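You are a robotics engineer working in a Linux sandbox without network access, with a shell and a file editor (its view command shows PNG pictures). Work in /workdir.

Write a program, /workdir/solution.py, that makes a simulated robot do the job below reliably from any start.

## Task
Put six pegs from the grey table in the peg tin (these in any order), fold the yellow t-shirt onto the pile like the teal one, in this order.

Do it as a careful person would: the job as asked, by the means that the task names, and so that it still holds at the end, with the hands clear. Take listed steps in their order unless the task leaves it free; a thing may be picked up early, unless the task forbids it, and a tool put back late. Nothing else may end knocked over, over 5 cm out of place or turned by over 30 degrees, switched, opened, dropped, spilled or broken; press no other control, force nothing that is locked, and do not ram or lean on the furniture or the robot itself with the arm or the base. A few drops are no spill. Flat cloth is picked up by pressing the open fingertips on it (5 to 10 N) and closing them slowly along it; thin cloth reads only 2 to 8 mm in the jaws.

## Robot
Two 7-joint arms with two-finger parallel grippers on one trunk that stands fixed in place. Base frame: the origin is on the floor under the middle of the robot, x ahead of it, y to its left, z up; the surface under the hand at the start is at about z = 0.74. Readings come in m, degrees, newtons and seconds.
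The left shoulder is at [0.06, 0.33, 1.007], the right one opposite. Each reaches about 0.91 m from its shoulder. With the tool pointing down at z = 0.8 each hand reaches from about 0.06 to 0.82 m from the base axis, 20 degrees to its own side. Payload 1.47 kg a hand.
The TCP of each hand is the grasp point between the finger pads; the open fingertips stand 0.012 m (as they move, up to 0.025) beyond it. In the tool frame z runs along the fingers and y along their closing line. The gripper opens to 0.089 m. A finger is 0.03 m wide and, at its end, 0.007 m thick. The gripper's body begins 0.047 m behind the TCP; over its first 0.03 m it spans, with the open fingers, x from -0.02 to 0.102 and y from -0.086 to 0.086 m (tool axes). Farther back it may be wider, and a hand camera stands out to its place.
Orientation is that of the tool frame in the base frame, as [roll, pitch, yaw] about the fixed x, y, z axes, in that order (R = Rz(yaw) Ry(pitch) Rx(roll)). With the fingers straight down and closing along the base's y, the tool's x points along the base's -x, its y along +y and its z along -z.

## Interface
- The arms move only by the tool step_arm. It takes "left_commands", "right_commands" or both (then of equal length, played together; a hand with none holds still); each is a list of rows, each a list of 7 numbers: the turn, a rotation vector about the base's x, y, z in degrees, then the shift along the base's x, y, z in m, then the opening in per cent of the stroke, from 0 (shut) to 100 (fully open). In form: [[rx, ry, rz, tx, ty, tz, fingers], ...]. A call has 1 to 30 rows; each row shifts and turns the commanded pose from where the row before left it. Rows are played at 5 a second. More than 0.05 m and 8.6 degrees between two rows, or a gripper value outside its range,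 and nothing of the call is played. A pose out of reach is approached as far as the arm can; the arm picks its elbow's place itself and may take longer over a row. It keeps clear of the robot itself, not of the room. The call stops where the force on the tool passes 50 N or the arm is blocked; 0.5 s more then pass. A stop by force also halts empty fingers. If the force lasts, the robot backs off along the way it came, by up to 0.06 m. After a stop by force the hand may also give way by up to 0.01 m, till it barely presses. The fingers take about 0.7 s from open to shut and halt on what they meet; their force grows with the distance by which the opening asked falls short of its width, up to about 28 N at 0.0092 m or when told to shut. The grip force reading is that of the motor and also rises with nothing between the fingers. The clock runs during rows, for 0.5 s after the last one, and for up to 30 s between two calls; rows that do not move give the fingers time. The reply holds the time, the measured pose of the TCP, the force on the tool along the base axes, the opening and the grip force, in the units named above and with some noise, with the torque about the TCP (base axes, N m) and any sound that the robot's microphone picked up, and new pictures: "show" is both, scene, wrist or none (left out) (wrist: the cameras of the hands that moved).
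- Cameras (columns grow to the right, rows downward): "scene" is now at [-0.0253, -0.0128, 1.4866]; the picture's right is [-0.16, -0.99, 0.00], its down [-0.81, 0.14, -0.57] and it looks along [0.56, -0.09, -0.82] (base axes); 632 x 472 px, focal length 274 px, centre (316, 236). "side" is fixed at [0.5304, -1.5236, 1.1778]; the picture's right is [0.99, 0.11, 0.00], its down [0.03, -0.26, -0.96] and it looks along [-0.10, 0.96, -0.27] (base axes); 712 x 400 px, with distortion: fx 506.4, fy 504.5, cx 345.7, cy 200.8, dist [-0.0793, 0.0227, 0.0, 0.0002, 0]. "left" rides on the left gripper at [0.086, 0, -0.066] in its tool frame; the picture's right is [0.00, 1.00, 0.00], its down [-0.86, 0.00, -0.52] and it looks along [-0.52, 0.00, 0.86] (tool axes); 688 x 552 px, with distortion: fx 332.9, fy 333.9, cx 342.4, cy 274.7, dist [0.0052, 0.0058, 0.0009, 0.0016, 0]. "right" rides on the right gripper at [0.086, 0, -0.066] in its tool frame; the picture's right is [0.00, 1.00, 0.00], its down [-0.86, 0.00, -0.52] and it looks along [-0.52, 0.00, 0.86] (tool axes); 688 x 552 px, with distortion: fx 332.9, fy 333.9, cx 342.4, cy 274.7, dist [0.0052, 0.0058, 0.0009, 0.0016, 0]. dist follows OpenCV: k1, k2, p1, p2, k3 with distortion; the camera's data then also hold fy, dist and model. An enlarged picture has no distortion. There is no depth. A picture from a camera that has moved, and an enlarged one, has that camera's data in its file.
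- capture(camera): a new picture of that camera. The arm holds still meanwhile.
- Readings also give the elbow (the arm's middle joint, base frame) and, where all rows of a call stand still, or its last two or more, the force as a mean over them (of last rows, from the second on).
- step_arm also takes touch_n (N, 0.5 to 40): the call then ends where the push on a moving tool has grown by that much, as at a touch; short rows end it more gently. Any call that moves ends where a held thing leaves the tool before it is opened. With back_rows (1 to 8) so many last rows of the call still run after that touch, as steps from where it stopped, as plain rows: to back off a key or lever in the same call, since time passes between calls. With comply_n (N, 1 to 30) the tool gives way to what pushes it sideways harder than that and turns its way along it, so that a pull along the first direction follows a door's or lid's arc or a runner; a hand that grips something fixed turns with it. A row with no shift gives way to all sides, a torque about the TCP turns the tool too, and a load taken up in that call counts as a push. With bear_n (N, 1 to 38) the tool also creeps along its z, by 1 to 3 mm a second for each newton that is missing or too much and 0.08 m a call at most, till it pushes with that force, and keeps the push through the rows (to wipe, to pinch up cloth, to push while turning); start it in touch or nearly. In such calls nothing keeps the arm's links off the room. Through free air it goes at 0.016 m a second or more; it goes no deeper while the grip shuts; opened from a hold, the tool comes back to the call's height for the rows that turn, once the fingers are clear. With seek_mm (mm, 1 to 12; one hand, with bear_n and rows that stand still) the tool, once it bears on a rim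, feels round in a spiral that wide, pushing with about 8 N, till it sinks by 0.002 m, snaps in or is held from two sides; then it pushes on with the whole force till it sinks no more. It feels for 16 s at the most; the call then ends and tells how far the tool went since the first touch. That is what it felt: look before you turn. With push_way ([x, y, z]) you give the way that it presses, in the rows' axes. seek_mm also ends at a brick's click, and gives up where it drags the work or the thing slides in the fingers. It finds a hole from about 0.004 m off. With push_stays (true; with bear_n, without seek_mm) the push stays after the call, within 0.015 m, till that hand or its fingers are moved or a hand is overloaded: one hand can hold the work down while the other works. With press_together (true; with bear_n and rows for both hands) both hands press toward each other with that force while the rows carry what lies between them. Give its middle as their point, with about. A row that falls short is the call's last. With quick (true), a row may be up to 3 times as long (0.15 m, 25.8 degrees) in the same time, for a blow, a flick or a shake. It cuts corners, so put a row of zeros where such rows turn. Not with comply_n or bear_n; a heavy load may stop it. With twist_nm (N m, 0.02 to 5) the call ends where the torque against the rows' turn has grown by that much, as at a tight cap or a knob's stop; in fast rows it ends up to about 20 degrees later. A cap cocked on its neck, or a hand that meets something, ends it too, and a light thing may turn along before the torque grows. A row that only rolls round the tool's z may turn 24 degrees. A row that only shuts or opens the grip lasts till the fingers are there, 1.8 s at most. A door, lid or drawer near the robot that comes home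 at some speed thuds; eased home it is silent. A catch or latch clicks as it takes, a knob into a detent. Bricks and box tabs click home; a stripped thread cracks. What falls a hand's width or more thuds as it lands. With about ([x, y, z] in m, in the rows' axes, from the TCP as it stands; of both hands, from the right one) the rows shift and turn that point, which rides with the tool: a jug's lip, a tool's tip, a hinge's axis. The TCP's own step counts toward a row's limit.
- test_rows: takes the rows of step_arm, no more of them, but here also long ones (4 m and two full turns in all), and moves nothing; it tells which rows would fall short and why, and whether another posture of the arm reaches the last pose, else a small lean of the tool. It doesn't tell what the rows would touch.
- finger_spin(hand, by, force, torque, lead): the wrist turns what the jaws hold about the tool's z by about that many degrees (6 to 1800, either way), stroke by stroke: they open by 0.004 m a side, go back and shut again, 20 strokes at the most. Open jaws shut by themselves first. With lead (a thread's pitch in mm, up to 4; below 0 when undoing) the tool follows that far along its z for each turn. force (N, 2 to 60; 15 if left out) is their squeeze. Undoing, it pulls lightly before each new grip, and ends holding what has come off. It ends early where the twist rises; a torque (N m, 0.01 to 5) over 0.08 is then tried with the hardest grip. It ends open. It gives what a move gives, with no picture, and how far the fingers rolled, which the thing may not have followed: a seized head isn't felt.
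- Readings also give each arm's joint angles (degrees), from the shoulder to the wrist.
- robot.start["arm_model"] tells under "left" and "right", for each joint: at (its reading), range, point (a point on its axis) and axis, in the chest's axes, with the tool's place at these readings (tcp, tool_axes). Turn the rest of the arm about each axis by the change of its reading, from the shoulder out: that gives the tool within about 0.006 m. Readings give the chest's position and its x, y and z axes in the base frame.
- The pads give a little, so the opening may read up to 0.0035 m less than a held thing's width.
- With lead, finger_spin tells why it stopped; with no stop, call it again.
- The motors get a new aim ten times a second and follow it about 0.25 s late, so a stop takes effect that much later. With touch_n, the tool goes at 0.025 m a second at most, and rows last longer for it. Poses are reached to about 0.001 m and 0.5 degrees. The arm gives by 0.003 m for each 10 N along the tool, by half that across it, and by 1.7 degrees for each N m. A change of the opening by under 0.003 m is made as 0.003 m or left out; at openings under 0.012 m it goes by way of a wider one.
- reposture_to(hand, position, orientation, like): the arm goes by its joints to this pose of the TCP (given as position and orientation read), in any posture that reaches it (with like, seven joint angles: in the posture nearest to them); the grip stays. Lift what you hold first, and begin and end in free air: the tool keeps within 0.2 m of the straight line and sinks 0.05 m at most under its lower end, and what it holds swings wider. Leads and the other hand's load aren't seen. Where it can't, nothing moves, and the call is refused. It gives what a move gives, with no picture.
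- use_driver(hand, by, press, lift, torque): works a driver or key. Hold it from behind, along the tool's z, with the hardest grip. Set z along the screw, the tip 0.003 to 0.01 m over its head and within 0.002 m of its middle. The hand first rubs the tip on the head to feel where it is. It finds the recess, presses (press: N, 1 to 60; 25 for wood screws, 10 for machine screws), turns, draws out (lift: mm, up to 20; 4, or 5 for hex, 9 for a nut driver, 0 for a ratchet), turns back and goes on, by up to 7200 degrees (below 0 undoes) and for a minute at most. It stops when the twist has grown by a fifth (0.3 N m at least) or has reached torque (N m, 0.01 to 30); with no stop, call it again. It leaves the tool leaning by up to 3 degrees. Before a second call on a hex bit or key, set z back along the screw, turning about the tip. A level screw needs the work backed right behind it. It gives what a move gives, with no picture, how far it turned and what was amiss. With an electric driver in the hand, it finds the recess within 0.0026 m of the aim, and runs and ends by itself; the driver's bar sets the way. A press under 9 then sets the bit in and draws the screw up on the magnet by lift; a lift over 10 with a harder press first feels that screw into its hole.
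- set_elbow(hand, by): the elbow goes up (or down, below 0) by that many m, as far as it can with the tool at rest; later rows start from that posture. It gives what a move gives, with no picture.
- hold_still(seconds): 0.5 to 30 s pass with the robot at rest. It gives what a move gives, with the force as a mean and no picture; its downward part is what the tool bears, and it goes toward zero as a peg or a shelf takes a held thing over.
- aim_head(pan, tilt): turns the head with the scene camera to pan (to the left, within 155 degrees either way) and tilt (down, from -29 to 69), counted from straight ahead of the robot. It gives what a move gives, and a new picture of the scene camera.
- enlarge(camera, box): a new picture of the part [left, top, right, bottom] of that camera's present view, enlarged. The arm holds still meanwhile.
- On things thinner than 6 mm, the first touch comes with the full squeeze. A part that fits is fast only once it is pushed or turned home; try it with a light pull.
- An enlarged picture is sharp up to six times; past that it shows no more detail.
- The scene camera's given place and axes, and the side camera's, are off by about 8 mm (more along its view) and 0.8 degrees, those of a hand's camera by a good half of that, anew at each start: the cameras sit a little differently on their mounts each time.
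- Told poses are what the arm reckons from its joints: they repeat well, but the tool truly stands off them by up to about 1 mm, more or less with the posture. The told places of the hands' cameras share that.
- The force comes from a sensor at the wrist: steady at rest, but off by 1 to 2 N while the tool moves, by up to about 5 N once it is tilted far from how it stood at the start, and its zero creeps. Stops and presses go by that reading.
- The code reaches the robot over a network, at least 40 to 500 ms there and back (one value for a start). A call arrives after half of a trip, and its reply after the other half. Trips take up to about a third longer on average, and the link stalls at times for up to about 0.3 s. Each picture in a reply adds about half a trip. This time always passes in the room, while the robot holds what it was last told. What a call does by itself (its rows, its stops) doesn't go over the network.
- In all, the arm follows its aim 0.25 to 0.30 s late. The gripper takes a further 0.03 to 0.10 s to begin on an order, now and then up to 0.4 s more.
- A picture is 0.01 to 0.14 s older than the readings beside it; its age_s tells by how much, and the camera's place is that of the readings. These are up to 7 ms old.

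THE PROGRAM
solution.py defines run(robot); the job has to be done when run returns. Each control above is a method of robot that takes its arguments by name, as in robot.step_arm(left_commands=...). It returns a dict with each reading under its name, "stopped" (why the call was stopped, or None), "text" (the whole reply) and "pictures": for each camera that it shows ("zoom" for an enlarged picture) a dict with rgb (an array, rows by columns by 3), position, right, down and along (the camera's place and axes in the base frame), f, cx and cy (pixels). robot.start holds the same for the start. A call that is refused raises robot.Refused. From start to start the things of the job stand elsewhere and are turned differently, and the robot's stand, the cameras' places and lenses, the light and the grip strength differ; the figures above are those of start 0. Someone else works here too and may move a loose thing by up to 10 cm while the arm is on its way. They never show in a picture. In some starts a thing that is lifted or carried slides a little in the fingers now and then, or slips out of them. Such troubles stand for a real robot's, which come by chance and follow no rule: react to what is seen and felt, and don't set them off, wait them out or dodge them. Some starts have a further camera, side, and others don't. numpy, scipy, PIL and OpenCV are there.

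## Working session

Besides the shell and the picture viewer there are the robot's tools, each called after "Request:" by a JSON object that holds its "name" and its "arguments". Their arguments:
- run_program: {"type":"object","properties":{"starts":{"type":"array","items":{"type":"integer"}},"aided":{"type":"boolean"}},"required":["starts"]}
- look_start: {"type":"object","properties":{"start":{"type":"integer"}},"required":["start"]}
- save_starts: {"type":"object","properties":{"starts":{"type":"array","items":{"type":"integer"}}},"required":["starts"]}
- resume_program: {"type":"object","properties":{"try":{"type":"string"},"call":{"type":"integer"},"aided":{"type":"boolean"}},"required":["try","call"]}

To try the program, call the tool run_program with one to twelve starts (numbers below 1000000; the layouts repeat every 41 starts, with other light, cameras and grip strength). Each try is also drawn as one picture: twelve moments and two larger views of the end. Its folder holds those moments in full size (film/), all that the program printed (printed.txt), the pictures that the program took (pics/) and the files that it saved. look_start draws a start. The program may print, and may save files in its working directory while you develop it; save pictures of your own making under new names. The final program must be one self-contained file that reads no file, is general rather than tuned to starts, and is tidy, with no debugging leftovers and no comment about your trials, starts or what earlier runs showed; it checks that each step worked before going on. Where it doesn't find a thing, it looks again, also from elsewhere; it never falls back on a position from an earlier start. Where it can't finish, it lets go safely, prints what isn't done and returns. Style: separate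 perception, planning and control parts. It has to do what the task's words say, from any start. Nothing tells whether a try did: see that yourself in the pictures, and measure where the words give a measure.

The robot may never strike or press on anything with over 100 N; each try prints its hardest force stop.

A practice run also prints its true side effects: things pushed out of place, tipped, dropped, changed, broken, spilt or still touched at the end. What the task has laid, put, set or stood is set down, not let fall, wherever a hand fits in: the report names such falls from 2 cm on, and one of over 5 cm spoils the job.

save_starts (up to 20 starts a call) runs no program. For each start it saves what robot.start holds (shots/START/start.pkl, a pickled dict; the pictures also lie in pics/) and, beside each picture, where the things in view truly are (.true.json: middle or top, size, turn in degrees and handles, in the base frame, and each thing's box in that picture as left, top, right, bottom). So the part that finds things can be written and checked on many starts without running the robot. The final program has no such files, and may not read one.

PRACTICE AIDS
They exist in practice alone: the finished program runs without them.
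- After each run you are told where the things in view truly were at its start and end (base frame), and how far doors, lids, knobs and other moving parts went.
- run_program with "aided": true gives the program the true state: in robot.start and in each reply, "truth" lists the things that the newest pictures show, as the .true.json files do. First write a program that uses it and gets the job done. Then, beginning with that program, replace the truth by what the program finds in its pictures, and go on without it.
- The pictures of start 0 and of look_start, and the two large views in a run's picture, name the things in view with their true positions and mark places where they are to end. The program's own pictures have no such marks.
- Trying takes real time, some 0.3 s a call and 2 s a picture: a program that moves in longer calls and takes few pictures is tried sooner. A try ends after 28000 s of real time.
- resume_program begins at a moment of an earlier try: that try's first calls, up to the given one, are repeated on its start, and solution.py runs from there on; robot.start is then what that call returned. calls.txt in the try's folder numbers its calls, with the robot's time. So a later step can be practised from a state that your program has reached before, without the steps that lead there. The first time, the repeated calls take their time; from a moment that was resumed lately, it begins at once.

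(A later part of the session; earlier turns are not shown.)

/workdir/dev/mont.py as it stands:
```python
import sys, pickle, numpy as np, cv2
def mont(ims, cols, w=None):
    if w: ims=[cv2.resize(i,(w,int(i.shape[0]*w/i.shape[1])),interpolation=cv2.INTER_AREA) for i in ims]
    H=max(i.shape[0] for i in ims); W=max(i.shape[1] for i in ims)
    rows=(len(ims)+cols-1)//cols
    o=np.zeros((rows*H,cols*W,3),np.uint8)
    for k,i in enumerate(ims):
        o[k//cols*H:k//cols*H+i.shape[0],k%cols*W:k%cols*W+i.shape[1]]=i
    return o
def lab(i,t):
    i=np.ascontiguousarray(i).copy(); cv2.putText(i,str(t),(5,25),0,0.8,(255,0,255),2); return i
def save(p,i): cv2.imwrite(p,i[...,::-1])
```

Request:
{"name": "run_program", "arguments": {"starts": [11,18,19,24,29,40,32,16], "aided": true}}

```text
start 11: the program ran to its end; ended at 93 s after 45 calls; force stops 0; side effects: none; picture: runs/008_start11/film.png
truly, at the start (base frame, m): peg middle [0.501, 0.53, 0.748], turned -145.0 degrees; peg tin top [0.809, 0.446, 0.744], turned -74.0 degrees; peg middle [0.329, 0.522, 0.748], turned 139.0 degrees; peg middle [0.563, 0.431, 0.748], turned -129.0 degrees; peg middle [0.362, -0.406, 0.748], turned 32.0 degrees; peg middle [0.29, -0.28, 0.748], turned 70.0 degrees; peg middle [0.451, -0.527, 0.748], turned 113.0 degrees; yellow t-shirt middle [0.476, 0.045, 0.742], its own corners (two of the hem, then the upper outer ends) [[0.245, 0.212, 0.742], [0.245, -0.121, 0.742], [0.591, -0.207, 0.743], [0.591, 0.297, 0.743]], the middle of its top edge [0.679, 0.045, 0.742], 100% lying open; folded teal t-shirt middle [0.587, -0.336, 0.771], turned -98.0 degrees; folded blue t-shirt middle [0.597, -0.34, 0.75], turned -100.0 degrees
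truly, at the end (base frame, m): peg middle [0.501, 0.53, 0.748], turned -145.0 degrees; peg tin top [0.809, 0.446, 0.744], turned -74.0 degrees; peg middle [0.329, 0.522, 0.748], turned 139.0 degrees; peg middle [0.563, 0.431, 0.748], turned -129.0 degrees; peg middle [0.362, -0.406, 0.748], turned 32.0 degrees; peg middle [0.29, -0.28, 0.748], turned 70.0 degrees; peg middle [0.451, -0.527, 0.748], turned 113.0 degrees; yellow t-shirt middle [0.593, -0.341, 0.801], its own corners (two of the hem, then the upper outer ends) [[0.663, -0.29, 0.789], [0.661, -0.324, 0.787], [0.662, -0.439, 0.782], [0.672, -0.309, 0.799]], the middle of its top edge [0.678, -0.366, 0.815], 27% lying open; folded teal t-shirt middle [0.587, -0.336, 0.771], turned -98.0 degrees; folded blue t-shirt middle [0.597, -0.34, 0.75], turned -100.0 degrees
1] hang stop=None
     l [0.583, 0.1018, 0.9966] [90.0, -0.0, -8.0] F [-0.1, 0.3, -0.5] o 0.0044 27.7 q [-14, 20, 41, 89, -6, 73, 117]
     r [0.5826, -0.0224, 0.9961] [-90.0, -0.0, 8.0] F [-0.6, 0.2, -0.2] o 0.0041 27.5 q [45, 24, -24, 79, 17, 76, 110]
[61.4s real 717] over stop=None
     l [0.5649, 0.1021, 1.0096] [90.0, 0.0, -8.0] F [-0.3, 0.0, -0.2] o 0.0044 27.5 q [-15, 15, 42, 92, -3, 73, 116]
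     r [0.5652, -0.0222, 1.011] [-90.0, -0.0, 8.0] F [-1.0, 0.7, 0.5] o 0.0037 28.0 q [47, 21, -24, 82, 16, 76, 112]
[65.7s real 827] down stop=None
     l [0.3453, 0.1016, 0.7543] [90.0, 0.0, -8.0] F [0.9, 0.1, 3.9] o 0.0048 27.8 q [-10, 1, 47, 155, 16, 20, 112]
     r [0.3434, -0.0221, 0.7526] [-90.0, 0.0, 8.0] F [0.3, 0.4, 1.6] o 0.0037 28.1 q [60, 9, -13, 145, 20, 22, 119]
{'name': 'yellow t-shirt', 'centre': [0.437, 0.037, 0.751], 'corners': [[0.335, 0.136, 0.749], [0.348, -0.067, 0.748], [0.528, -0.078, 0.756], [0.516, 0.165, 0.758]], 'top_z': 0.775, 'own_corners': [[0.534, 0.133, 0.748], [0.531, -0.039, 0.746], [0.48, 0.03, 0.746], [0.484, 0.045, 0.745]], 'lies_open': 0.33, 'neck': [0.545, 0.044, 0.742]}
[74.5s real 872] at stop=None
     r [0.3512, 0.0436, 0.7445] [-90.0, -0.0, -0.0] F [-0.2, -0.2, 1.1] o 0.0403 0.2 q [66, 21, -14, 128, 9, 33, 136]
[78.3s real 903] pinch stop=None
     r [0.3526, 0.0451, 0.7441] [-90.0, 0.0, 0.0] F [-0.7, 0.4, 5.8] o 0.0041 27.9 q [66, 21, -14, 128, 9, 32, 136]
[80.5s real 925] hang stop=None
     r [0.4995, 0.0428, 0.9975] [-90.0, -0.0, -0.0] F [-0.5, 0.5, -0.5] o 0.0041 28.0 q [55, 21, -18, 81, 7, 79, 126]
[83.6s real 946] over stop=None
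     r [0.7112, -0.3545, 1.0542] [-98.0, 6.0, -1.0] F [0.0, 0.1, -0.3] o 0.0041 27.6 q [12, 37, -28, 51, 16, 89, 89]
[87.8s real 997] down stop=None
     r [0.4915, -0.3209, 0.7967] [-98.0, 0.0, 0.0] F [0.2, 0.3, 0.4] o 0.0041 28.1 q [33, 8, -32, 136, 7, 38, 94]
{'name': 'yellow t-shirt', 'centre': [0.593, -0.341, 0.801], 'corners': [[0.485, -0.286, 0.805], [0.519, -0.41, 0.789], [0.688, -0.443, 0.782], [0.669, -0.228, 0.778]], 'top_z': 0.839, 'own_corners': [[0.663, -0.29, 0.789], [0.661, -0.324, 0.787], [0.662, -0.439, 0.782], [0.672, -0.309, 0.799]], 'lies_open': 0.27, 'neck': [0.678, -0.366, 0.815]}
[91.7s real 1031] end stop=None
     l [0.4, 0.3994, 1.0405] [90.0, -0.0, -1.0] F [-0.4, 0.3, -0.2] o 0.0215 0.0 q [-27, -26, 12, 125, 6, 81, 73]
     r [0.5869, -0.3558, 0.9908] [-90.0, -0.0, -0.0] F [-0.2, 0.6, 0.3] o 0.0218 0.1 q [28, 12, -34, 97, 6, 74, 82]
wall 1798118814.7235703

start 18: the program ran to its end; ended at 96 s after 45 calls; force stops 0; side effects: none; picture: runs/008_start18/film.png
truly, at the start (base frame, m): peg middle [0.295, 0.455, 0.748], turned 19.0 degrees; peg tin top [0.767, 0.456, 0.744], turned 117.0 degrees; peg middle [0.589, -0.55, 0.748], turned -173.0 degrees; peg middle [0.568, 0.393, 0.748], turned -11.0 degrees; peg middle [0.557, 0.543, 0.748], turned -163.0 degrees; peg middle [0.357, -0.291, 0.748], turned 72.0 degrees; peg middle [0.469, -0.535, 0.748], turned 159.0 degrees; yellow t-shirt middle [0.476, 0.045, 0.742], its own corners (two of the hem, then the upper outer ends) [[0.245, 0.212, 0.742], [0.245, -0.121, 0.742], [0.591, -0.207, 0.743], [0.591, 0.297, 0.743]], the middle of its top edge [0.679, 0.045, 0.742], 100% lying open; folded teal t-shirt middle [0.537, -0.354, 0.771], turned -101.0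 degrees; folded blue t-shirt middle [0.547, -0.356, 0.75], turned -104.0 degrees
truly, at the end (base frame, m): peg middle [0.295, 0.455, 0.748], turned 19.0 degrees; peg tin top [0.767, 0.456, 0.744], turned 117.0 degrees; peg middle [0.589, -0.55, 0.748], turned -173.0 degrees; peg middle [0.568, 0.393, 0.748], turned -11.0 degrees; peg middle [0.557, 0.543, 0.748], turned -163.0 degrees; peg middle [0.357, -0.291, 0.748], turned 72.0 degrees; peg middle [0.469, -0.535, 0.748], turned 159.0 degrees; yellow t-shirt middle [0.538, -0.353, 0.799], its own corners (two of the hem, then the upper outer ends) [[0.622, -0.338, 0.783], [0.606, -0.394, 0.789], [0.575, -0.367, 0.824], [0.661, -0.267, 0.75]], the middle of its top edge [0.619, -0.368, 0.839], 27% lying open; folded teal t-shirt middle [0.537, -0.354, 0.771], turned -101.0 degrees; folded blue t-shirt middle [0.547, -0.356, 0.75], turned -104.0 degrees; fudge box middle [0.385, -0.66, 0.75], turned -8.0 degrees
al 630] hang stop=None
     l [0.4636, 0.0912, 0.9968] [90.0, -0.0, -8.0] F [0.0, 0.0, 0.2] o 0.0036 27.5 q [-9, -6, 34, 114, 12, 68, 111]
     r [0.4634, -0.0356, 0.9964] [-90.0, -0.0, 8.0] F [-0.2, 0.0, -0.5] o 0.0067 17.4 q [49, 0, -16, 109, 7, 67, 120]
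[61.7s real 650] over stop=None
     l [0.5652, 0.0898, 1.0099] [90.0, 0.0, -8.0] F [-0.1, -0.2, -0.4] o 0.004 28.4 q [-6, 15, 33, 91, -1, 73, 116]
     r [0.5649, -0.0336, 1.0089] [-90.0, -0.0, 8.0] F [0.1, -0.1, -0.7] o 0.0067 16.8 q [42, 19, -18, 83, 13, 76, 112]
[66.3s real 708] down stop=None
     l [0.3437, 0.0902, 0.7529] [90.0, 0.0, -8.0] F [0.6, 0.2, 1.7] o 0.004 28.1 q [0, 3, 39, 154, 14, 20, 116]
     r [0.3438, -0.0341, 0.7536] [-90.0, 0.0, 8.0] F [0.6, -0.1, 1.5] o 0.0067 17.5 q [53, 8, -8, 147, 18, 21, 119]
{'name': 'yellow t-shirt', 'centre': [0.431, 0.031, 0.751], 'corners': [[0.342, 0.135, 0.75], [0.336, -0.075, 0.757], [0.514, -0.093, 0.757], [0.531, 0.153, 0.757]], 'top_z': 0.782, 'own_corners': [[0.539, 0.131, 0.757], [0.532, -0.053, 0.752], [0.478, 0.021, 0.746], [0.487, 0.054, 0.745]], 'lies_open': 0.33, 'neck': [0.538, 0.029, 0.745]}
[76.2s real 749] at stop=None
     r [0.3447, 0.0289, 0.7441] [-90.0, -0.0, 0.0] F [-0.2, -0.2, 0.9] o 0.0396 0.0 q [60, 18, -8, 131, 5, 31, 138]
[80.0s real 790] pinch stop=None
     r [0.3456, 0.0308, 0.7437] [-90.0, 0.0, 0.0] F [-0.2, -1.0, 7.7] o 0.0043 27.7 q [60, 18, -8, 131, 5, 31, 138]
[82.3s real 817] hang stop=None
     r [0.492, 0.0271, 0.9988] [-90.0, 0.0, -0.0] F [0.0, -0.1, -0.6] o 0.004 27.6 q [50, 17, -13, 86, 4, 77, 127]
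[85.3s real 842] over stop=None
     r [0.6605, -0.3772, 1.0529] [-101.0, -0.0, 0.0] F [-0.2, -0.1, -0.8] o 0.004 28.4 q [12, 31, -27, 60, 14, 93, 90]
[89.9s real 885] down stop=None
     r [0.4425, -0.3358, 0.7972] [-101.0, 0.0, -0.0] F [0.5, 0.0, 0.0] o 0.004 28.4 q [28, -2, -29, 146, -2, 35, 102]
{'name': 'yellow t-shirt', 'centre': [0.538, -0.353, 0.799], 'corners': [[0.433, -0.422, 0.786], [0.596, -0.469, 0.795], [0.665, -0.262, 0.761], [0.473, -0.277, 0.8]], 'top_z': 0.844, 'own_corners': [[0.622, -0.338, 0.783], [0.606, -0.394, 0.789], [0.575, -0.367, 0.824], [0.661, -0.267, 0.75]], 'lies_open': 0.27, 'neck': [0.619, -0.368, 0.839]}
[93.9s real 916] end stop=None
     l [0.401, 0.3987, 1.0399] [90.0, -0.0, -0.0] F [0.4, 0.2, 0.0] o 0.0221 0.1 q [-22, -26, 8, 125, 4, 80, 75]
     r [0.5369, -0.3734, 0.9902] [-90.0, -0.0, -0.0] F [0.3, -0.5, 0.0] o 0.0221 0.1 q [25, 0, -30, 109, 0, 71, 85]
wall 1798118647.0102222

start 19: the program ran to its end; ended at 58 s after 31 calls; force stops 0; side effects: none; picture: runs/008_start19/film.png
truly, at the start (base frame, m): peg middle [0.339, 0.309, 0.748], turned 43.0 degrees; peg middle [0.361, -0.236, 0.748], turned 92.0 degrees; peg middle [0.508, 0.512, 0.748], turned 119.0 degrees; peg middle [0.479, -0.566, 0.748], turned 159.0 degrees; peg middle [0.381, -0.385, 0.748], turned -97.0 degrees; peg middle [0.388, 0.538, 0.748], turned -155.0 degrees; yellow t-shirt middle [0.476, 0.045, 0.742], its own corners (two of the hem, then the upper outer ends) [[0.245, 0.212, 0.742], [0.245, -0.121, 0.742], [0.591, -0.207, 0.743], [0.591, 0.297, 0.743]], the middle of its top edge [0.679, 0.045, 0.742], 100% lying open; folded teal t-shirt middle [0.547, -0.381, 0.771], turned -105.0 degrees
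truly, at the end (base frame, m): peg middle [0.339, 0.309, 0.748], turned 43.0 degrees; peg tin top [0.761, 0.483, 0.744], turned -40.0 degrees; peg middle [0.361, -0.236, 0.748], turned 92.0 degrees; peg middle [0.508, 0.512, 0.748], turned 119.0 degrees; peg middle [0.479, -0.566, 0.748], turned 159.0 degrees; peg middle [0.381, -0.385, 0.748], turned -97.0 degrees; peg middle [0.388, 0.538, 0.748], turned -155.0 degrees; yellow t-shirt middle [0.568, -0.385, 0.799], its own corners (two of the hem, then the upper outer ends) [[0.657, -0.299, 0.763], [0.584, -0.472, 0.791], [0.661, -0.451, 0.762], [0.678, -0.315, 0.763]], the middle of its top edge [0.645, -0.398, 0.784], 26% lying open; folded teal t-shirt middle [0.547, -0.381, 0.771], turned -105.0 degrees; folded blue t-shirt middle [0.557, -0.381, 0.75], turned -108.0 degrees; fudge box middle [0.385, -0.66, 0.75], turned -8.0 degrees
truly, parts that move: blue mailer left inner wall turns from 90 (shut) to 0 (open) degrees: 0 at the start, 0 to 0 on the way, 0 at the end
pinch stop=None
     l [0.2822, 0.1102, 0.7428] [-180.0, 0.0, -0.0] F [-0.5, 0.6, 7.1] o 0.0041 19.5 q [41, -3, 4, 162, 0, 22, -136]
     r [0.6362, 0.1132, 0.7439] [0.0, 6.0, 1.0] F [-1.1, -0.6, 6.5] o 0.0037 27.7 q [45, 64, -13, 53, 9, 59, 35]
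[27.4s real 366] down stop=None
     l [0.2784, 0.1124, 0.7493] [-180.0, -0.0, 0.0] F [0.5, 1.2, -0.5] o 0.0037 19.3 q [41, -5, 4, 162, 1, 24, -136]
     r [0.6339, 0.1104, 0.7476] [-0.0, 6.0, -0.0] F [-1.4, -0.3, 1.5] o 0.0037 27.8 q [45, 63, -12, 54, 8, 59, 36]
{'name': 'yellow t-shirt', 'centre': [0.478, 0.032, 0.746], 'corners': [[0.252, 0.134, 0.753], [0.248, -0.075, 0.745], [0.656, -0.075, 0.741], [0.666, 0.126, 0.758]], 'top_z': 0.764, 'own_corners': [[0.254, 0.084, 0.742], [0.248, -0.028, 0.741], [0.585, 0.052, 0.741], [0.586, 0.028, 0.745]], 'lies_open': 0.61, 'neck': [0.675, 0.035, 0.742]}
[32.5s real 396] strip stop=None
     l [0.3445, 0.2118, 0.9609] [-180.0, 0.0, -0.0] F [-0.2, 0.0, -0.2] o 0.0215 0.0 q [33, -34, -9, 144, -5, 69, -153]
     r [0.5439, -0.0377, 0.9603] [0.0, 0.0, -0.0] F [-0.3, -0.2, 0.0] o 0.0226 0.0 q [46, 19, -18, 91, 6, 71, 27]
[39.5s real 409] at stop=None
     r [0.4654, 0.0352, 0.7432] [-90.0, 0.0, -0.0] F [-0.4, -0.6, 2.8] o 0.0355 0.0 q [60, 32, -19, 110, 16, 40, 121]
[42.6s real 444] pinch stop=None
     r [0.4666, 0.0366, 0.7428] [-90.0, 0.0, 0.0] F [0.0, 0.0, 6.4] o 0.0041 26.8 q [60, 32, -19, 110, 16, 40, 121]
[44.7s real 500] hang stop=None
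     r [0.4627, 0.0327, 0.9955] [-90.0, -1.0, -0.0] F [0.3, 0.1, -0.4] o 0.0041 26.8 q [62, 14, -23, 92, 6, 76, 128]
[48.6s real 611] over stop=None
     r [0.6687, -0.4122, 1.0547] [-105.0, 0.0, -0.0] F [0.5, 0.0, -0.3] o 0.0037 26.7 q [13, 36, -38, 54, 22, 96, 87]
[53.2s real 738] down stop=None
     r [0.4539, -0.3569, 0.7956] [-105.0, 0.0, 0.0] F [0.7, 0.4, 0.4] o 0.0037 26.1 q [37, 1, -41, 144, 1, 36, 100]
{'name': 'yellow t-shirt', 'centre': [0.568, -0.385, 0.799], 'corners': [[0.444, -0.38, 0.792], [0.59, -0.525, 0.773], [0.683, -0.333, 0.775], [0.573, -0.29, 0.792]], 'top_z': 0.832, 'own_corners': [[0.657, -0.299, 0.763], [0.584, -0.472, 0.791], [0.661, -0.451, 0.762], [0.678, -0.315, 0.763]], 'lies_open': 0.26, 'neck': [0.645, -0.398, 0.784]}
[56.9s real 774] end stop=None
     l [0.3999, 0.35, 1.0395] [-120.0, -0.0, 0.0] F [-0.1, 0.0, 0.1] o 0.0215 0.1 q [14, -28, -13, 127, -6, 81, -117]
     r [0.5475, -0.4015, 0.9901] [-90.0, -0.0, 0.0] F [-0.1, -0.1, 0.0] o 0.0226 0.0 q [37, 4, -47, 106, 4, 72, 79]
wall 1798118504.4062023

start 24: the program ran to its end; ended at 68 s after 32 calls; force stops 0; side effects: none; picture: runs/008_start24/film.png
truly, at the start (base frame, m): peg middle [0.412, -0.155, 0.748], turned -16.0 degrees; peg tin top [0.743, 0.474, 0.744], turned -107.0 degrees; peg middle [0.408, 0.508, 0.748], turned 177.0 degrees; peg middle [0.385, 0.421, 0.748], turned 123.0 degrees; peg middle [0.328, -0.279, 0.748], turned -91.0 degrees; peg middle [0.591, 0.337, 0.748], turned 5.0 degrees; peg middle [0.392, -0.533, 0.748], turned -165.0 degrees; yellow t-shirt middle [0.476, 0.045, 0.742], its own corners (two of the hem, then the upper outer ends) [[0.245, 0.212, 0.742], [0.245, -0.121, 0.742], [0.591, -0.207, 0.743], [0.591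, 0.297, 0.743]], the middle of its top edge [0.679, 0.045, 0.742], 100% lying open
truly, at the end (base frame, m): peg middle [0.412, -0.155, 0.748], turned -16.0 degrees; peg tin top [0.743, 0.474, 0.744], turned -107.0 degrees; peg middle [0.408, 0.508, 0.748], turned 177.0 degrees; peg middle [0.385, 0.421, 0.748], turned 123.0 degrees; peg middle [0.328, -0.279, 0.748], turned -91.0 degrees; peg middle [0.591, 0.337, 0.748], turned 5.0 degrees; peg middle [0.392, -0.533, 0.748], turned -165.0 degrees; yellow t-shirt middle [0.614, -0.349, 0.789], its own corners (two of the hem, then the upper outer ends) [[0.676, -0.268, 0.783], [0.72, -0.443, 0.765], [0.662, -0.353, 0.787], [0.677, -0.236, 0.763]], the middle of its top edge [0.719, -0.352, 0.786], 34% lying open; folded teal t-shirt middle [0.618, -0.346, 0.771], turned -84.0 degrees; folded blue t-shirt middle [0.63, -0.338, 0.75], turned -87.0 degrees
truly, parts that move: blue mailer left inner wall turns from 90 (shut) to 0 (open) degrees: 0 at the start, 0 to 0 on the way, 0 at the end
: [[0.25, 0.136, 0.751], [0.247, -0.078, 0.75], [0.662, -0.061, 0.755], [0.66, 0.122, 0.761]], 'top_z': 0.765, 'own_corners': [[0.245, 0.094, 0.742], [0.248, -0.022, 0.741], [0.581, 0.046, 0.741], [0.577, 0.023, 0.746]], 'lies_open': 0.59, 'neck': [0.669, 0.033, 0.742]}
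[34.1s real 338] strip stop=None
     l [0.3448, 0.2054, 0.9601] [-180.0, 0.0, 0.0] F [0.5, -0.3, -0.6] o 0.0218 0.1 q [78, -47, -43, 142, -30, 78, -127]
     r [0.5447, -0.0442, 0.96] [0.0, -0.0, -0.0] F [-1.0, 0.0, -0.1] o 0.0224 0.1 q [36, 18, -7, 92, 2, 71, 29]
[46.7s real 359] at stop=None
     l [0.4654, 0.0949, 0.7457] [90.0, 0.0, -8.0] F [-1.3, 1.0, 7.7] o 0.0358 0.4 q [38, 18, -10, 132, 22, 28, 100]
     r [0.4663, -0.0279, 0.7456] [-90.0, 0.0, 8.0] F [-1.8, -1.6, 8.1] o 0.0355 1.3 q [41, 23, -6, 125, 19, 29, 109]
[49.8s real 405] pinch stop=None
     l [0.4658, 0.0949, 0.7461] [90.0, 1.0, -8.0] F [0.6, -0.3, 6.0] o 0.0029 20.4 q [38, 18, -9, 133, 22, 27, 100]
     r [0.4665, -0.0279, 0.7462] [-90.0, 0.0, 8.0] F [-1.9, 0.1, 7.3] o 0.0064 21.5 q [41, 23, -6, 125, 19, 29, 109]
[51.9s real 442] hang stop=None
     l [0.5834, 0.0957, 0.9964] [90.0, -0.0, -8.0] F [0.5, -0.3, -0.5] o 0.0029 20.7 q [33, 17, -15, 88, 12, 74, 106]
     r [0.5836, -0.0307, 0.9957] [-90.0, -0.0, 8.0] F [-0.1, 0.0, -0.4] o 0.0064 21.5 q [36, 23, -11, 80, 12, 75, 112]
[55.4s real 488] over stop=None
     l [0.7383, -0.2698, 1.0542] [96.0, 49.0, -50.0] F [0.9, -0.5, -0.8] o 0.0029 19.5 q [43, 58, 2, 49, 32, 3, 108]
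     r [0.7505, -0.3911, 1.0541] [-84.0, 15.0, 7.0] F [-0.5, 0.6, 0.0] o 0.0061 20.3 q [2, 35, -18, 56, 20, 77, 70]
[60.0s real 583] down stop=None
     l [0.5163, -0.2935, 0.7968] [96.0, 7.0, -16.0] F [0.4, -0.3, 0.0] o 0.0026 19.0 q [60, 60, -15, 55, 22, 50, 139]
     r [0.5291, -0.4183, 0.7966] [-84.0, -1.0, 8.0] F [0.6, 0.6, 1.6] o 0.0061 19.6 q [5, 16, -19, 123, 18, 46, 58]
{'name': 'yellow t-shirt', 'centre': [0.614, -0.349, 0.789], 'corners': [[0.513, -0.262, 0.786], [0.522, -0.464, 0.801], [0.706, -0.468, 0.775], [0.66, -0.199, 0.758]], 'top_z': 0.812, 'own_corners': [[0.676, -0.268, 0.783], [0.72, -0.443, 0.765], [0.662, -0.353, 0.787], [0.677, -0.236, 0.763]], 'lies_open': 0.34, 'neck': [0.719, -0.352, 0.786]}
[66.8s real 621] end stop=None
     l [0.3991, 0.1972, 1.0422] [90.0, 0.0, -0.0] F [-0.2, -0.1, 0.2] o 0.0224 0.0 q [58, -26, -29, 122, -13, 81, 124]
     r [0.6186, -0.3661, 0.99] [-89.0, -0.0, 0.0] F [-0.7, 0.2, 0.5] o 0.0221 0.1 q [11, 17, -18, 88, 6, 76, 82]
wall 1798118349.747922

start 29: the program ran to its end; ended at 63 s after 31 calls; force stops 0; side effects: none; picture: runs/008_start29/film.png
truly, at the start (base frame, m): peg middle [0.498, -0.566, 0.748], turned 169.0 degrees; peg tin top [0.748, 0.486, 0.744], turned 166.0 degrees; peg middle [0.563, 0.459, 0.748], turned 37.0 degrees; peg middle [0.378, 0.497, 0.748], turned -145.0 degrees; peg middle [0.426, -0.382, 0.748], turned 100.0 degrees; peg middle [0.3, -0.202, 0.748], turned -52.0 degrees; peg middle [0.386, 0.362, 0.748], turned 71.0 degrees; yellow t-shirt middle [0.476, 0.045, 0.742], its own corners (two of the hem, then the upper outer ends) [[0.244, 0.212, 0.742], [0.245, -0.121, 0.742], [0.591, -0.207, 0.743], [0.591, 0.298, 0.743]], the middle of its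 top edge [0.679, 0.045, 0.742], 100% lying open; folded teal t-shirt middle [0.609, -0.339, 0.771], turned -102.0 degrees; folded blue t-shirt middle [0.618, -0.34, 0.75], turned -105.0 degrees
truly, at the end (base frame, m): peg middle [0.498, -0.566, 0.748], turned 169.0 degrees; peg tin top [0.748, 0.486, 0.744], turned 166.0 degrees; peg middle [0.563, 0.459, 0.748], turned 37.0 degrees; peg middle [0.378, 0.497, 0.748], turned -145.0 degrees; peg middle [0.426, -0.382, 0.748], turned 100.0 degrees; peg middle [0.3, -0.202, 0.748], turned -52.0 degrees; peg middle [0.386, 0.362, 0.748], turned 71.0 degrees; yellow t-shirt middle [0.628, -0.338, 0.801], its own corners (two of the hem, then the upper outer ends) [[0.727, -0.271, 0.776], [0.646, -0.43, 0.783], [0.729, -0.389, 0.778], [0.729, -0.281, 0.774]], the middle of its top edge [0.691, -0.395, 0.803], 26% lying open; folded teal t-shirt middle [0.608, -0.339, 0.771], turned -102.0 degrees; folded blue t-shirt middle [0.618, -0.34, 0.75], turned -105.0 degrees
al 301] pinch stop=None
     l [0.2812, 0.1089, 0.7424] [-180.0, 0.0, -0.0] F [1.4, 0.9, 6.3] o 0.004 19.6 q [95, -5, -53, 161, -11, 22, -127]
     r [0.6374, 0.1096, 0.7434] [-0.0, 6.0, 0.0] F [0.2, -1.4, 7.3] o 0.0036 25.5 q [42, 64, -7, 54, 3, 58, 38]
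[29.9s real 387] down stop=None
     l [0.2778, 0.1125, 0.75] [-180.0, -0.0, 0.0] F [0.3, 0.1, 0.1] o 0.0036 19.3 q [92, -8, -50, 161, -15, 25, -124]
     r [0.633, 0.1101, 0.7473] [-0.0, 6.0, -0.0] F [-0.2, -0.4, 1.9] o 0.0036 25.1 q [42, 63, -6, 54, 2, 59, 38]
{'name': 'yellow t-shirt', 'centre': [0.475, 0.025, 0.747], 'corners': [[0.247, 0.126, 0.745], [0.246, -0.075, 0.753], [0.661, -0.064, 0.758], [0.662, 0.116, 0.754]], 'top_z': 0.768, 'own_corners': [[0.245, 0.079, 0.742], [0.247, -0.027, 0.741], [0.581, 0.036, 0.741], [0.583, 0.048, 0.752]], 'lies_open': 0.57, 'neck': [0.671, 0.029, 0.75]}
[34.4s real 429] strip stop=None
     l [0.3447, 0.2107, 0.9605] [-180.0, 0.0, 0.0] F [0.0, 0.2, 0.3] o 0.0216 0.1 q [73, -45, -40, 142, -28, 77, -131]
     r [0.5453, -0.0392, 0.9612] [-0.0, 0.0, -0.0] F [-0.1, 0.0, 0.2] o 0.0223 0.1 q [38, 18, -8, 91, 2, 71, 29]
[42.1s real 441] at stop=None
     r [0.4647, 0.0289, 0.743] [-90.0, 0.0, -0.0] F [0.2, 0.5, 1.8] o 0.0356 0.1 q [53, 30, -12, 112, 10, 39, 125]
[45.5s real 486] pinch stop=None
     r [0.4668, 0.0297, 0.7427] [-90.0, 0.0, 0.0] F [1.4, 0.9, 6.1] o 0.0036 19.1 q [53, 31, -12, 112, 10, 38, 125]
[47.9s real 516] hang stop=None
     r [0.5815, 0.0278, 0.9956] [-90.0, -0.0, -0.0] F [0.3, 0.4, -0.9] o 0.0036 19.3 q [43, 36, -15, 59, 8, 86, 120]
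[51.6s real 551] over stop=None
     r [0.7331, -0.3634, 1.054] [-102.0, 10.0, -2.0] F [0.4, 0.1, -0.7] o 0.0036 19.4 q [10, 37, -23, 51, 13, 84, 94]
[57.2s real 617] down stop=None
     r [0.5145, -0.32, 0.7966] [-102.0, 0.0, 0.0] F [0.7, 0.2, 0.3] o 0.0036 19.0 q [24, 11, -23, 131, 7, 39, 98]
{'name': 'yellow t-shirt', 'centre': [0.628, -0.338, 0.801], 'corners': [[0.515, -0.287, 0.795], [0.558, -0.423, 0.79], [0.701, -0.438, 0.791], [0.716, -0.228, 0.786]], 'top_z': 0.831, 'own_corners': [[0.727, -0.271, 0.776], [0.646, -0.43, 0.783], [0.729, -0.389, 0.778], [0.729, -0.281, 0.774]], 'lies_open': 0.26, 'neck': [0.691, -0.395, 0.803]}
[61.5s real 653] end stop=None
     l [0.3998, 0.3498, 1.0394] [-120.0, -0.0, 0.0] F [0.2, -0.3, 0.0] o 0.0216 0.0 q [53, -39, -40, 125, -24, 87, -99]
     r [0.609, -0.3593, 0.9899] [-90.0, -0.0, 0.0] F [0.2, 0.0, 0.0] o 0.0223 0.0 q [18, 16, -24, 91, 7, 75, 83]
wall 1798118381.6868477

start 40: the program ran to its end; ended at 82 s after 45 calls; force stops 0; side effects: none; picture: runs/008_start40/film.png
truly, at the start (base frame, m): peg middle [0.423, -0.55, 0.748], turned -82.0 degrees; peg tin top [0.547, 0.511, 0.744], turned 5.0 degrees; peg middle [0.316, -0.419, 0.748], turned 27.0 degrees; peg middle [0.296, 0.475, 0.748], turned 148.0 degrees; peg middle [0.425, 0.337, 0.748], turned -15.0 degrees; peg middle [0.342, -0.22, 0.748], turned 4.0 degrees; peg middle [0.679, 0.339, 0.748], turned -30.0 degrees; yellow t-shirt middle [0.476, 0.045, 0.742], its own corners (two of the hem, then the upper outer ends) [[0.245, 0.212, 0.742], [0.245, -0.121, 0.742], [0.591, -0.207, 0.743], [0.591, 0.297, 0.743]], the middle of its top edge [0.679, 0.045, 0.742], 100% lying open; peg tin middle [0.547, 0.511, 0.765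], turned 5.0 degrees; folded teal t-shirt middle [0.51, -0.367, 0.771], turned -87.0 degrees; folded blue t-shirt middle [0.521, -0.361, 0.75], turned -89.0 degrees
truly, at the end (base frame, m): peg middle [0.423, -0.55, 0.748], turned -82.0 degrees; peg tin top [0.547, 0.511, 0.744], turned 5.0 degrees; peg middle [0.316, -0.419, 0.748], turned 27.0 degrees; peg middle [0.296, 0.475, 0.748], turned 148.0 degrees; peg middle [0.425, 0.337, 0.748], turned -15.0 degrees; peg middle [0.342, -0.22, 0.748], turned 4.0 degrees; peg middle [0.679, 0.339, 0.748], turned -30.0 degrees; yellow t-shirt middle [0.515, -0.357, 0.796], its own corners (two of the hem, then the upper outer ends) [[0.602, -0.374, 0.783], [0.544, -0.383, 0.784], [0.577, -0.381, 0.81], [0.576, -0.265, 0.78]], the middle of its top edge [0.601, -0.404, 0.803], 29% lying open; folded teal t-shirt middle [0.51, -0.367, 0.771], turned -87.0 degrees; folded blue t-shirt middle [0.521, -0.361, 0.75], turned -89.0 degrees; peg tin middle [0.547, 0.511, 0.765], turned 5.0 degrees; fudge box middle [0.385, -0.66, 0.75], turned -8.0 degrees
eal 585] hang stop=None
     l [0.463, 0.0897, 0.9963] [90.0, -0.0, -8.0] F [-1.9, 0.7, -1.3] o 0.0053 28.4 q [53, -5, -25, 114, 5, 67, 116]
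     r [0.4632, -0.0364, 0.9954] [-90.0, -1.0, 8.0] F [-0.1, 0.4, -0.4] o 0.0057 18.7 q [50, 0, -17, 109, 8, 67, 120]
[53.6s real 657] over stop=None
     l [0.5645, 0.0893, 1.0097] [90.0, -0.0, -8.0] F [0.1, -0.2, 0.0] o 0.0044 27.8 q [46, 15, -28, 90, 15, 75, 106]
     r [0.5639, -0.0349, 1.0105] [-90.0, -0.0, 8.0] F [0.2, 0.1, -0.3] o 0.0053 17.5 q [43, 19, -19, 84, 13, 75, 112]
[57.0s real 725] down stop=None
     l [0.346, 0.0879, 0.755] [90.0, 1.0, -8.0] F [1.7, 0.0, 5.6] o 0.0044 27.4 q [60, 2, -20, 153, 19, 20, 112]
     r [0.3442, -0.0348, 0.7543] [-90.0, 0.0, 8.0] F [1.3, 0.1, 2.9] o 0.0053 17.8 q [54, 7, -9, 147, 19, 21, 118]
{'name': 'yellow t-shirt', 'centre': [0.43, 0.021, 0.752], 'corners': [[0.335, -0.077, 0.763], [0.515, -0.102, 0.746], [0.524, 0.137, 0.752], [0.342, 0.125, 0.755]], 'top_z': 0.778, 'own_corners': [[0.534, 0.103, 0.75], [0.515, -0.056, 0.752], [0.477, 0.002, 0.745], [0.483, 0.029, 0.749]], 'lies_open': 0.32, 'neck': [0.54, 0.012, 0.742]}
[64.9s real 766] at stop=None
     r [0.3379, 0.0132, 0.744] [-90.0, 0.0, 0.0] F [0.0, 0.3, 1.6] o 0.0403 0.3 q [61, 16, -10, 135, 5, 30, 137]
[68.3s real 803] pinch stop=None
     r [0.3387, 0.0137, 0.744] [-90.0, 0.0, 0.0] F [-0.2, 0.6, 5.9] o 0.0036 28.5 q [61, 16, -10, 135, 5, 29, 137]
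[70.5s real 827] hang stop=None
     r [0.4871, 0.0107, 0.9989] [-90.0, -0.0, -0.0] F [0.2, -0.2, -0.8] o 0.0036 27.3 q [51, 14, -14, 90, 4, 76, 126]
[73.1s real 847] over stop=None
     r [0.6355, -0.3595, 1.0543] [-87.0, -0.0, -0.0] F [0.4, 0.6, -0.5] o 0.0036 27.6 q [19, 24, -31, 70, 12, 89, 77]
[76.5s real 883] down stop=None
     r [0.4137, -0.3723, 0.7958] [-87.0, 0.0, -0.0] F [1.0, -0.1, 0.2] o 0.0036 27.7 q [23, -7, -31, 152, -7, 34, 85]
{'name': 'yellow t-shirt', 'centre': [0.515, -0.357, 0.796], 'corners': [[0.405, -0.399, 0.796], [0.594, -0.482, 0.795], [0.598, -0.25, 0.773], [0.442, -0.277, 0.793]], 'top_z': 0.84, 'own_corners': [[0.602, -0.374, 0.783], [0.544, -0.383, 0.784], [0.577, -0.381, 0.81], [0.576, -0.265, 0.78]], 'lies_open': 0.29, 'neck': [0.601, -0.404, 0.803]}
[81.4s real 908] end stop=None
     l [0.3998, 0.3993, 1.04] [90.0, -0.0, 0.0] F [0.0, -0.2, 0.3] o 0.0225 0.0 q [37, -34, -36, 124, -19, 84, 98]
     r [0.5103, -0.3876, 0.9896] [-90.0, 0.0, -0.0] F [0.2, 0.1, -0.3] o 0.0229 0.0 q [24, -6, -30, 114, -3, 70, 85]
wall 1798118637.7148926

start 32: the program ran to its end; ended at 79 s after 32 calls; force stops 0; side effects: none; picture: runs/008_start32/film.png
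truly, at the start (base frame, m): peg middle [0.479, -0.581, 0.748], turned 7.0 degrees; peg tin top [0.804, 0.409, 0.744], turned 74.0 degrees; peg middle [0.44, 0.414, 0.748], turned -17.0 degrees; peg middle [0.369, -0.453, 0.748], turned 94.0 degrees; peg middle [0.358, -0.337, 0.748], turned 5.0 degrees; peg middle [0.483, 0.22, 0.748], turned -80.0 degrees; peg middle [0.461, 0.506, 0.748], turned -8.0 degrees; yellow t-shirt middle [0.526, -0.005, 0.742], its own corners (two of the hem, then the upper outer ends) [[0.294, 0.162, 0.742], [0.295, -0.171, 0.742], [0.641, -0.257, 0.743], [0.641, 0.248, 0.743]], the middle of its top edge [0.729, -0.005, 0.742], 100% lying open; folded teal t-shirt middle [0.561, -0.387, 0.771], turned -98.0 degrees; folded blue t-shirt middle [0.571, -0.391, 0.75], turned -101.0 degrees
truly, at the end (base frame, m): peg middle [0.479, -0.581, 0.748], turned 7.0 degrees; peg tin top [0.804, 0.409, 0.744], turned 74.0 degrees; peg middle [0.44, 0.414, 0.748], turned -17.0 degrees; peg middle [0.369, -0.453, 0.748], turned 94.0 degrees; peg middle [0.358, -0.337, 0.748], turned 5.0 degrees; peg middle [0.483, 0.22, 0.748], turned -80.0 degrees; peg middle [0.461, 0.506, 0.748], turned -8.0 degrees; yellow t-shirt middle [0.623, -0.345, 0.796], its own corners (two of the hem, then the upper outer ends) [[0.658, -0.28, 0.81], [0.589, -0.263, 0.768], [0.735, -0.345, 0.741], [0.631, -0.319, 0.819]], the middle of its top edge [0.714, -0.406, 0.795], 25% lying open; folded teal t-shirt middle [0.561, -0.387, 0.771], turned -98.0 degrees; folded blue t-shirt middle [0.571, -0.391, 0.75], turned -101.0 degrees; fudge box middle [0.435, -0.71, 0.75], turned -8.0 degrees
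truly, parts that move: blue mailer left inner wall turns from 90 (shut) to 0 (open) degrees: 0 at the start, 0 to 0 on the way, 0 at the end; blue mailer left wall top turns from 90 (shut) to 0 (open) degrees: 0 at the start, 0 to 0 on the way, 0 at the end
 'corners': [[0.305, 0.004, 0.76], [0.301, -0.121, 0.754], [0.712, -0.125, 0.743], [0.725, -0.047, 0.753]], 'top_z': 0.799, 'own_corners': [[0.305, -0.029, 0.742], [0.299, -0.073, 0.742], [0.636, -0.005, 0.741], [0.637, -0.012, 0.752]], 'lies_open': 0.34, 'neck': [0.718, -0.079, 0.747]}
[39.3s real 428] strip stop=None
     l [0.3948, 0.1599, 0.9604] [-180.0, 0.0, -0.0] F [-0.1, -0.2, -0.3] o 0.022 0.1 q [78, -28, -44, 132, -20, 69, -135]
     r [0.5948, -0.092, 0.9594] [-0.0, -0.0, 0.0] F [0.0, -0.5, -0.1] o 0.022 0.1 q [55, 27, -41, 84, 18, 75, 13]
[52.8s real 451] at stop=None
     l [0.5138, -0.017, 0.7429] [90.0, 0.0, -8.0] F [0.1, 0.2, 2.0] o 0.036 0.5 q [49, 33, -15, 109, 25, 36, 107]
     r [0.5149, -0.1407, 0.7427] [-90.0, 0.0, 8.0] F [-0.1, -0.5, -0.1] o 0.036 0.0 q [60, 28, -40, 124, 44, 38, 78]
[60.9s real 550] pinch stop=None
     l [0.515, -0.0184, 0.7426] [90.0, 0.0, -8.0] F [-0.4, 0.2, 6.4] o 0.0032 16.7 q [49, 34, -15, 108, 24, 36, 108]
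     r [0.5154, -0.1403, 0.7425] [-90.0, 0.0, 8.0] F [-2.3, -0.8, 7.8] o 0.0 7.8 q [59, 29, -39, 124, 44, 38, 78]
[63.1s real 576] hang stop=None
     l [0.5138, -0.0158, 0.9959] [90.0, -0.0, -8.0] F [0.4, 0.0, -0.4] o 0.0028 15.7 q [51, 15, -20, 91, 12, 71, 119]
     r [0.5137, -0.141, 0.9968] [-90.0, 0.0, 8.0] F [0.0, -0.5, 0.0] o 0.0 7.3 q [70, 0, -52, 109, 8, 69, 106]
[66.1s real 608] over stop=None
     l [0.6936, -0.3438, 1.052] [82.0, 47.0, -59.0] F [0.2, 0.4, -0.7] o 0.0028 15.8 q [48, 70, 4, 32, 33, 3, 97]
     r [0.6774, -0.4665, 1.0538] [-98.0, 5.0, 7.0] F [-0.1, 0.2, 0.2] o 0.0 7.6 q [9, 41, -51, 52, 40, 97, 70]
[70.9s real 664] down stop=None
     l [0.4746, -0.3116, 0.7972] [82.0, 4.0, -15.0] F [0.2, -0.2, -0.2] o 0.0028 15.1 q [64, 61, -17, 53, 24, 54, 127]
     r [0.4565, -0.434, 0.7958] [-98.0, 1.0, 8.0] F [0.0, -0.4, -0.1] o 0.0 7.9 q [51, 12, -69, 138, 29, 43, 58]
{'name': 'yellow t-shirt', 'centre': [0.623, -0.345, 0.796], 'corners': [[0.47, -0.339, 0.802], [0.691, -0.473, 0.769], [0.736, -0.332, 0.742], [0.589, -0.263, 0.768]], 'top_z': 0.842, 'own_corners': [[0.658, -0.28, 0.81], [0.589, -0.263, 0.768], [0.735, -0.345, 0.741], [0.631, -0.319, 0.819]], 'lies_open': 0.25, 'neck': [0.714, -0.406, 0.795]}
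[77.0s real 699] end stop=None
     l [0.3995, 0.1997, 1.0404] [90.0, 0.0, -0.0] F [0.9, -0.2, 0.0] o 0.0228 0.1 q [61, -28, -32, 123, -14, 81, 124]
     r [0.5616, -0.4075, 0.9905] [-90.0, -0.0, -0.0] F [0.2, 0.1, 0.4] o 0.022 0.1 q [53, 14, -68, 102, 13, 74, 72]
wall 1798118426.2687027

start 16: the program ran to its end; ended at 65 s after 31 calls; force stops 0; side effects: none; picture: runs/008_start16/film.png
truly, at the start (base frame, m): peg middle [0.356, 0.435, 0.748], turned -7.0 degrees; peg middle [0.428, 0.256, 0.748], turned -121.0 degrees; peg middle [0.39, -0.263, 0.748], turned -74.0 degrees; peg middle [0.476, 0.509, 0.748], turned 177.0 degrees; peg middle [0.338, -0.478, 0.748], turned 32.0 degrees; peg middle [0.546, -0.583, 0.748], turned -4.0 degrees; yellow t-shirt middle [0.535, 0.018, 0.742], its own corners (two of the hem, then the upper outer ends) [[0.302, 0.183, 0.742], [0.305, -0.15, 0.742], [0.652, -0.233, 0.743], [0.647, 0.272, 0.743]], the middle of its top edge [0.738, 0.02, 0.742], 100% lying open; folded teal t-shirt middle [0.589, -0.397, 0.771], turned -101.0 degrees; folded blue t-shirt middle [0.599, -0.399, 0.75], turned -104.0 degrees
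truly, at the end (base frame, m): peg middle [0.356, 0.435, 0.748], turned -7.0 degrees; peg tin top [0.854, 0.449, 0.744], turned -100.0 degrees; peg middle [0.428, 0.256, 0.748], turned -121.0 degrees; peg middle [0.39, -0.263, 0.748], turned -74.0 degrees; peg middle [0.476, 0.509, 0.748], turned 177.0 degrees; peg middle [0.338, -0.478, 0.748], turned 32.0 degrees; peg middle [0.546, -0.583, 0.748], turned -4.0 degrees; yellow t-shirt middle [0.602, -0.398, 0.801], its own corners (two of the hem, then the upper outer ends) [[0.653, -0.355, 0.783], [0.634, -0.427, 0.787], [0.697, -0.443, 0.784], [0.707, -0.319, 0.767]], the middle of its top edge [0.659, -0.446, 0.792], 26% lying open; folded teal t-shirt middle [0.589, -0.397, 0.771], turned -101.0 degrees; folded blue t-shirt middle [0.599, -0.399, 0.75], turned -104.0 degrees; fudge box middle [0.435, -0.71, 0.75], turned -8.0 degrees
ch stop=None
     l [0.3389, 0.0819, 0.7426] [-180.0, 0.0, -1.0] F [0.5, 0.6, 7.2] o 0.0036 27.5 q [66, 7, -24, 150, 7, 24, -144]
     r [0.6945, 0.0824, 0.7454] [0.0, 14.0, 0.0] F [-0.5, -1.3, 6.7] o 0.004 19.3 q [51, 70, -34, 52, 28, 54, 25]
[30.0s real 366] down stop=None
     l [0.3385, 0.0818, 0.7499] [-180.0, -0.0, 0.0] F [0.4, -0.4, 0.8] o 0.0036 27.1 q [111, 14, -66, 148, 26, 30, -157]
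     r [0.6932, 0.0813, 0.7485] [-0.0, 14.0, -0.0] F [-0.9, -1.9, 3.8] o 0.0036 19.3 q [50, 69, -32, 52, 26, 54, 27]
{'name': 'yellow t-shirt', 'centre': [0.537, 0.008, 0.747], 'corners': [[0.311, 0.108, 0.761], [0.31, -0.092, 0.742], [0.699, -0.107, 0.745], [0.714, 0.112, 0.745]], 'top_z': 0.77, 'own_corners': [[0.309, 0.069, 0.742], [0.309, -0.08, 0.742], [0.652, 0.007, 0.741], [0.649, -0.004, 0.745]], 'lies_open': 0.58, 'neck': [0.734, 0.014, 0.742]}
[34.4s real 396] strip stop=None
     l [0.4036, 0.1823, 0.96] [-180.0, -0.0, 1.0] F [0.0, -0.2, 0.1] o 0.0228 0.1 q [152, 28, -135, 132, 20, 70, -174]
     r [0.6037, -0.0662, 0.959] [0.0, -0.0, 0.0] F [-0.2, -0.4, 0.0] o 0.0216 0.0 q [55, 32, -40, 78, 21, 77, 14]
[41.5s real 407] at stop=None
     r [0.5235, 0.0141, 0.7416] [-90.0, -0.0, -0.0] F [0.1, -0.3, 0.3] o 0.062 0.1 q [75, 47, -46, 99, 42, 52, 101]
[49.8s real 513] pinch stop=None
     r [0.5254, 0.015, 0.7434] [-90.0, 1.0, 0.0] F [0.1, -1.0, 7.9] o 0.0064 5.7 q [75, 47, -46, 100, 42, 51, 101]
[51.9s real 539] hang stop=None
     r [0.5209, 0.0137, 0.995] [-90.0, -0.0, -0.0] F [0.1, -0.3, -0.6] o 0.0056 3.1 q [78, 30, -57, 81, 25, 82, 111]
[55.6s real 573] over stop=None
     r [0.7135, -0.4203, 1.0554] [-101.0, 8.0, -1.0] F [0.1, -0.9, -0.7] o 0.0052 2.1 q [17, 43, -54, 50, 35, 91, 79]
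[60.2s real 623] down stop=None
     r [0.4938, -0.3791, 0.7949] [-101.0, 0.0, 0.0] F [0.4, 0.0, 0.1] o 0.0056 2.8 q [63, 22, -70, 134, 32, 43, 71]
{'name': 'yellow t-shirt', 'centre': [0.602, -0.398, 0.801], 'corners': [[0.493, -0.44, 0.794], [0.649, -0.526, 0.782], [0.712, -0.324, 0.776], [0.498, -0.342, 0.805]], 'top_z': 0.844, 'own_corners': [[0.653, -0.355, 0.783], [0.634, -0.427, 0.787], [0.697, -0.443, 0.784], [0.707, -0.319, 0.767]], 'lies_open': 0.26, 'neck': [0.659, -0.446, 0.792]}
[63.7s real 648] end stop=None
     l [0.4, 0.3497, 1.0402] [-120.0, 0.0, -0.0] F [0.0, 0.0, 0.0] o 0.0228 0.1 q [132, 34, -147, 126, 18, 84, -142]
     r [0.5886, -0.4167, 0.9897] [-90.0, -1.0, 0.0] F [-0.2, -0.2, 0.0] o 0.0224 0.1 q [46, 25, -68, 94, 24, 78, 65]
wall 1798118432.3847253
```

```bash
cd /workdir; grep -H wall runs/007*/printed.txt
```

```text
grep: runs/007*/printed.txt: No such file or directory
```

```bash
cd /workdir; python3 - <<'E'
import sys,glob; sys.path.insert(0,'dev')
from mont import *
ims=[]
for s in (11,18,40,24,19,29,16,32):
    L=sorted(glob.glob(f'runs/008_start{s}/pics/*_left.png'))[1:]
    R=sorted(glob.glob(f'runs/008_start{s}/pics/*_right.png'))[1:]
    fs=[L[0],R[1],R[-1]] if s in (11,18,40) else [L[0],R[-1]]
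    for f in fs: ims.append(lab(cv2.imread(f)[...,::-1],f'{s} '+f.split('/')[-1]))
save('dev/m0.png',mont(ims,5,380))
E
```

```text
(no output)
```

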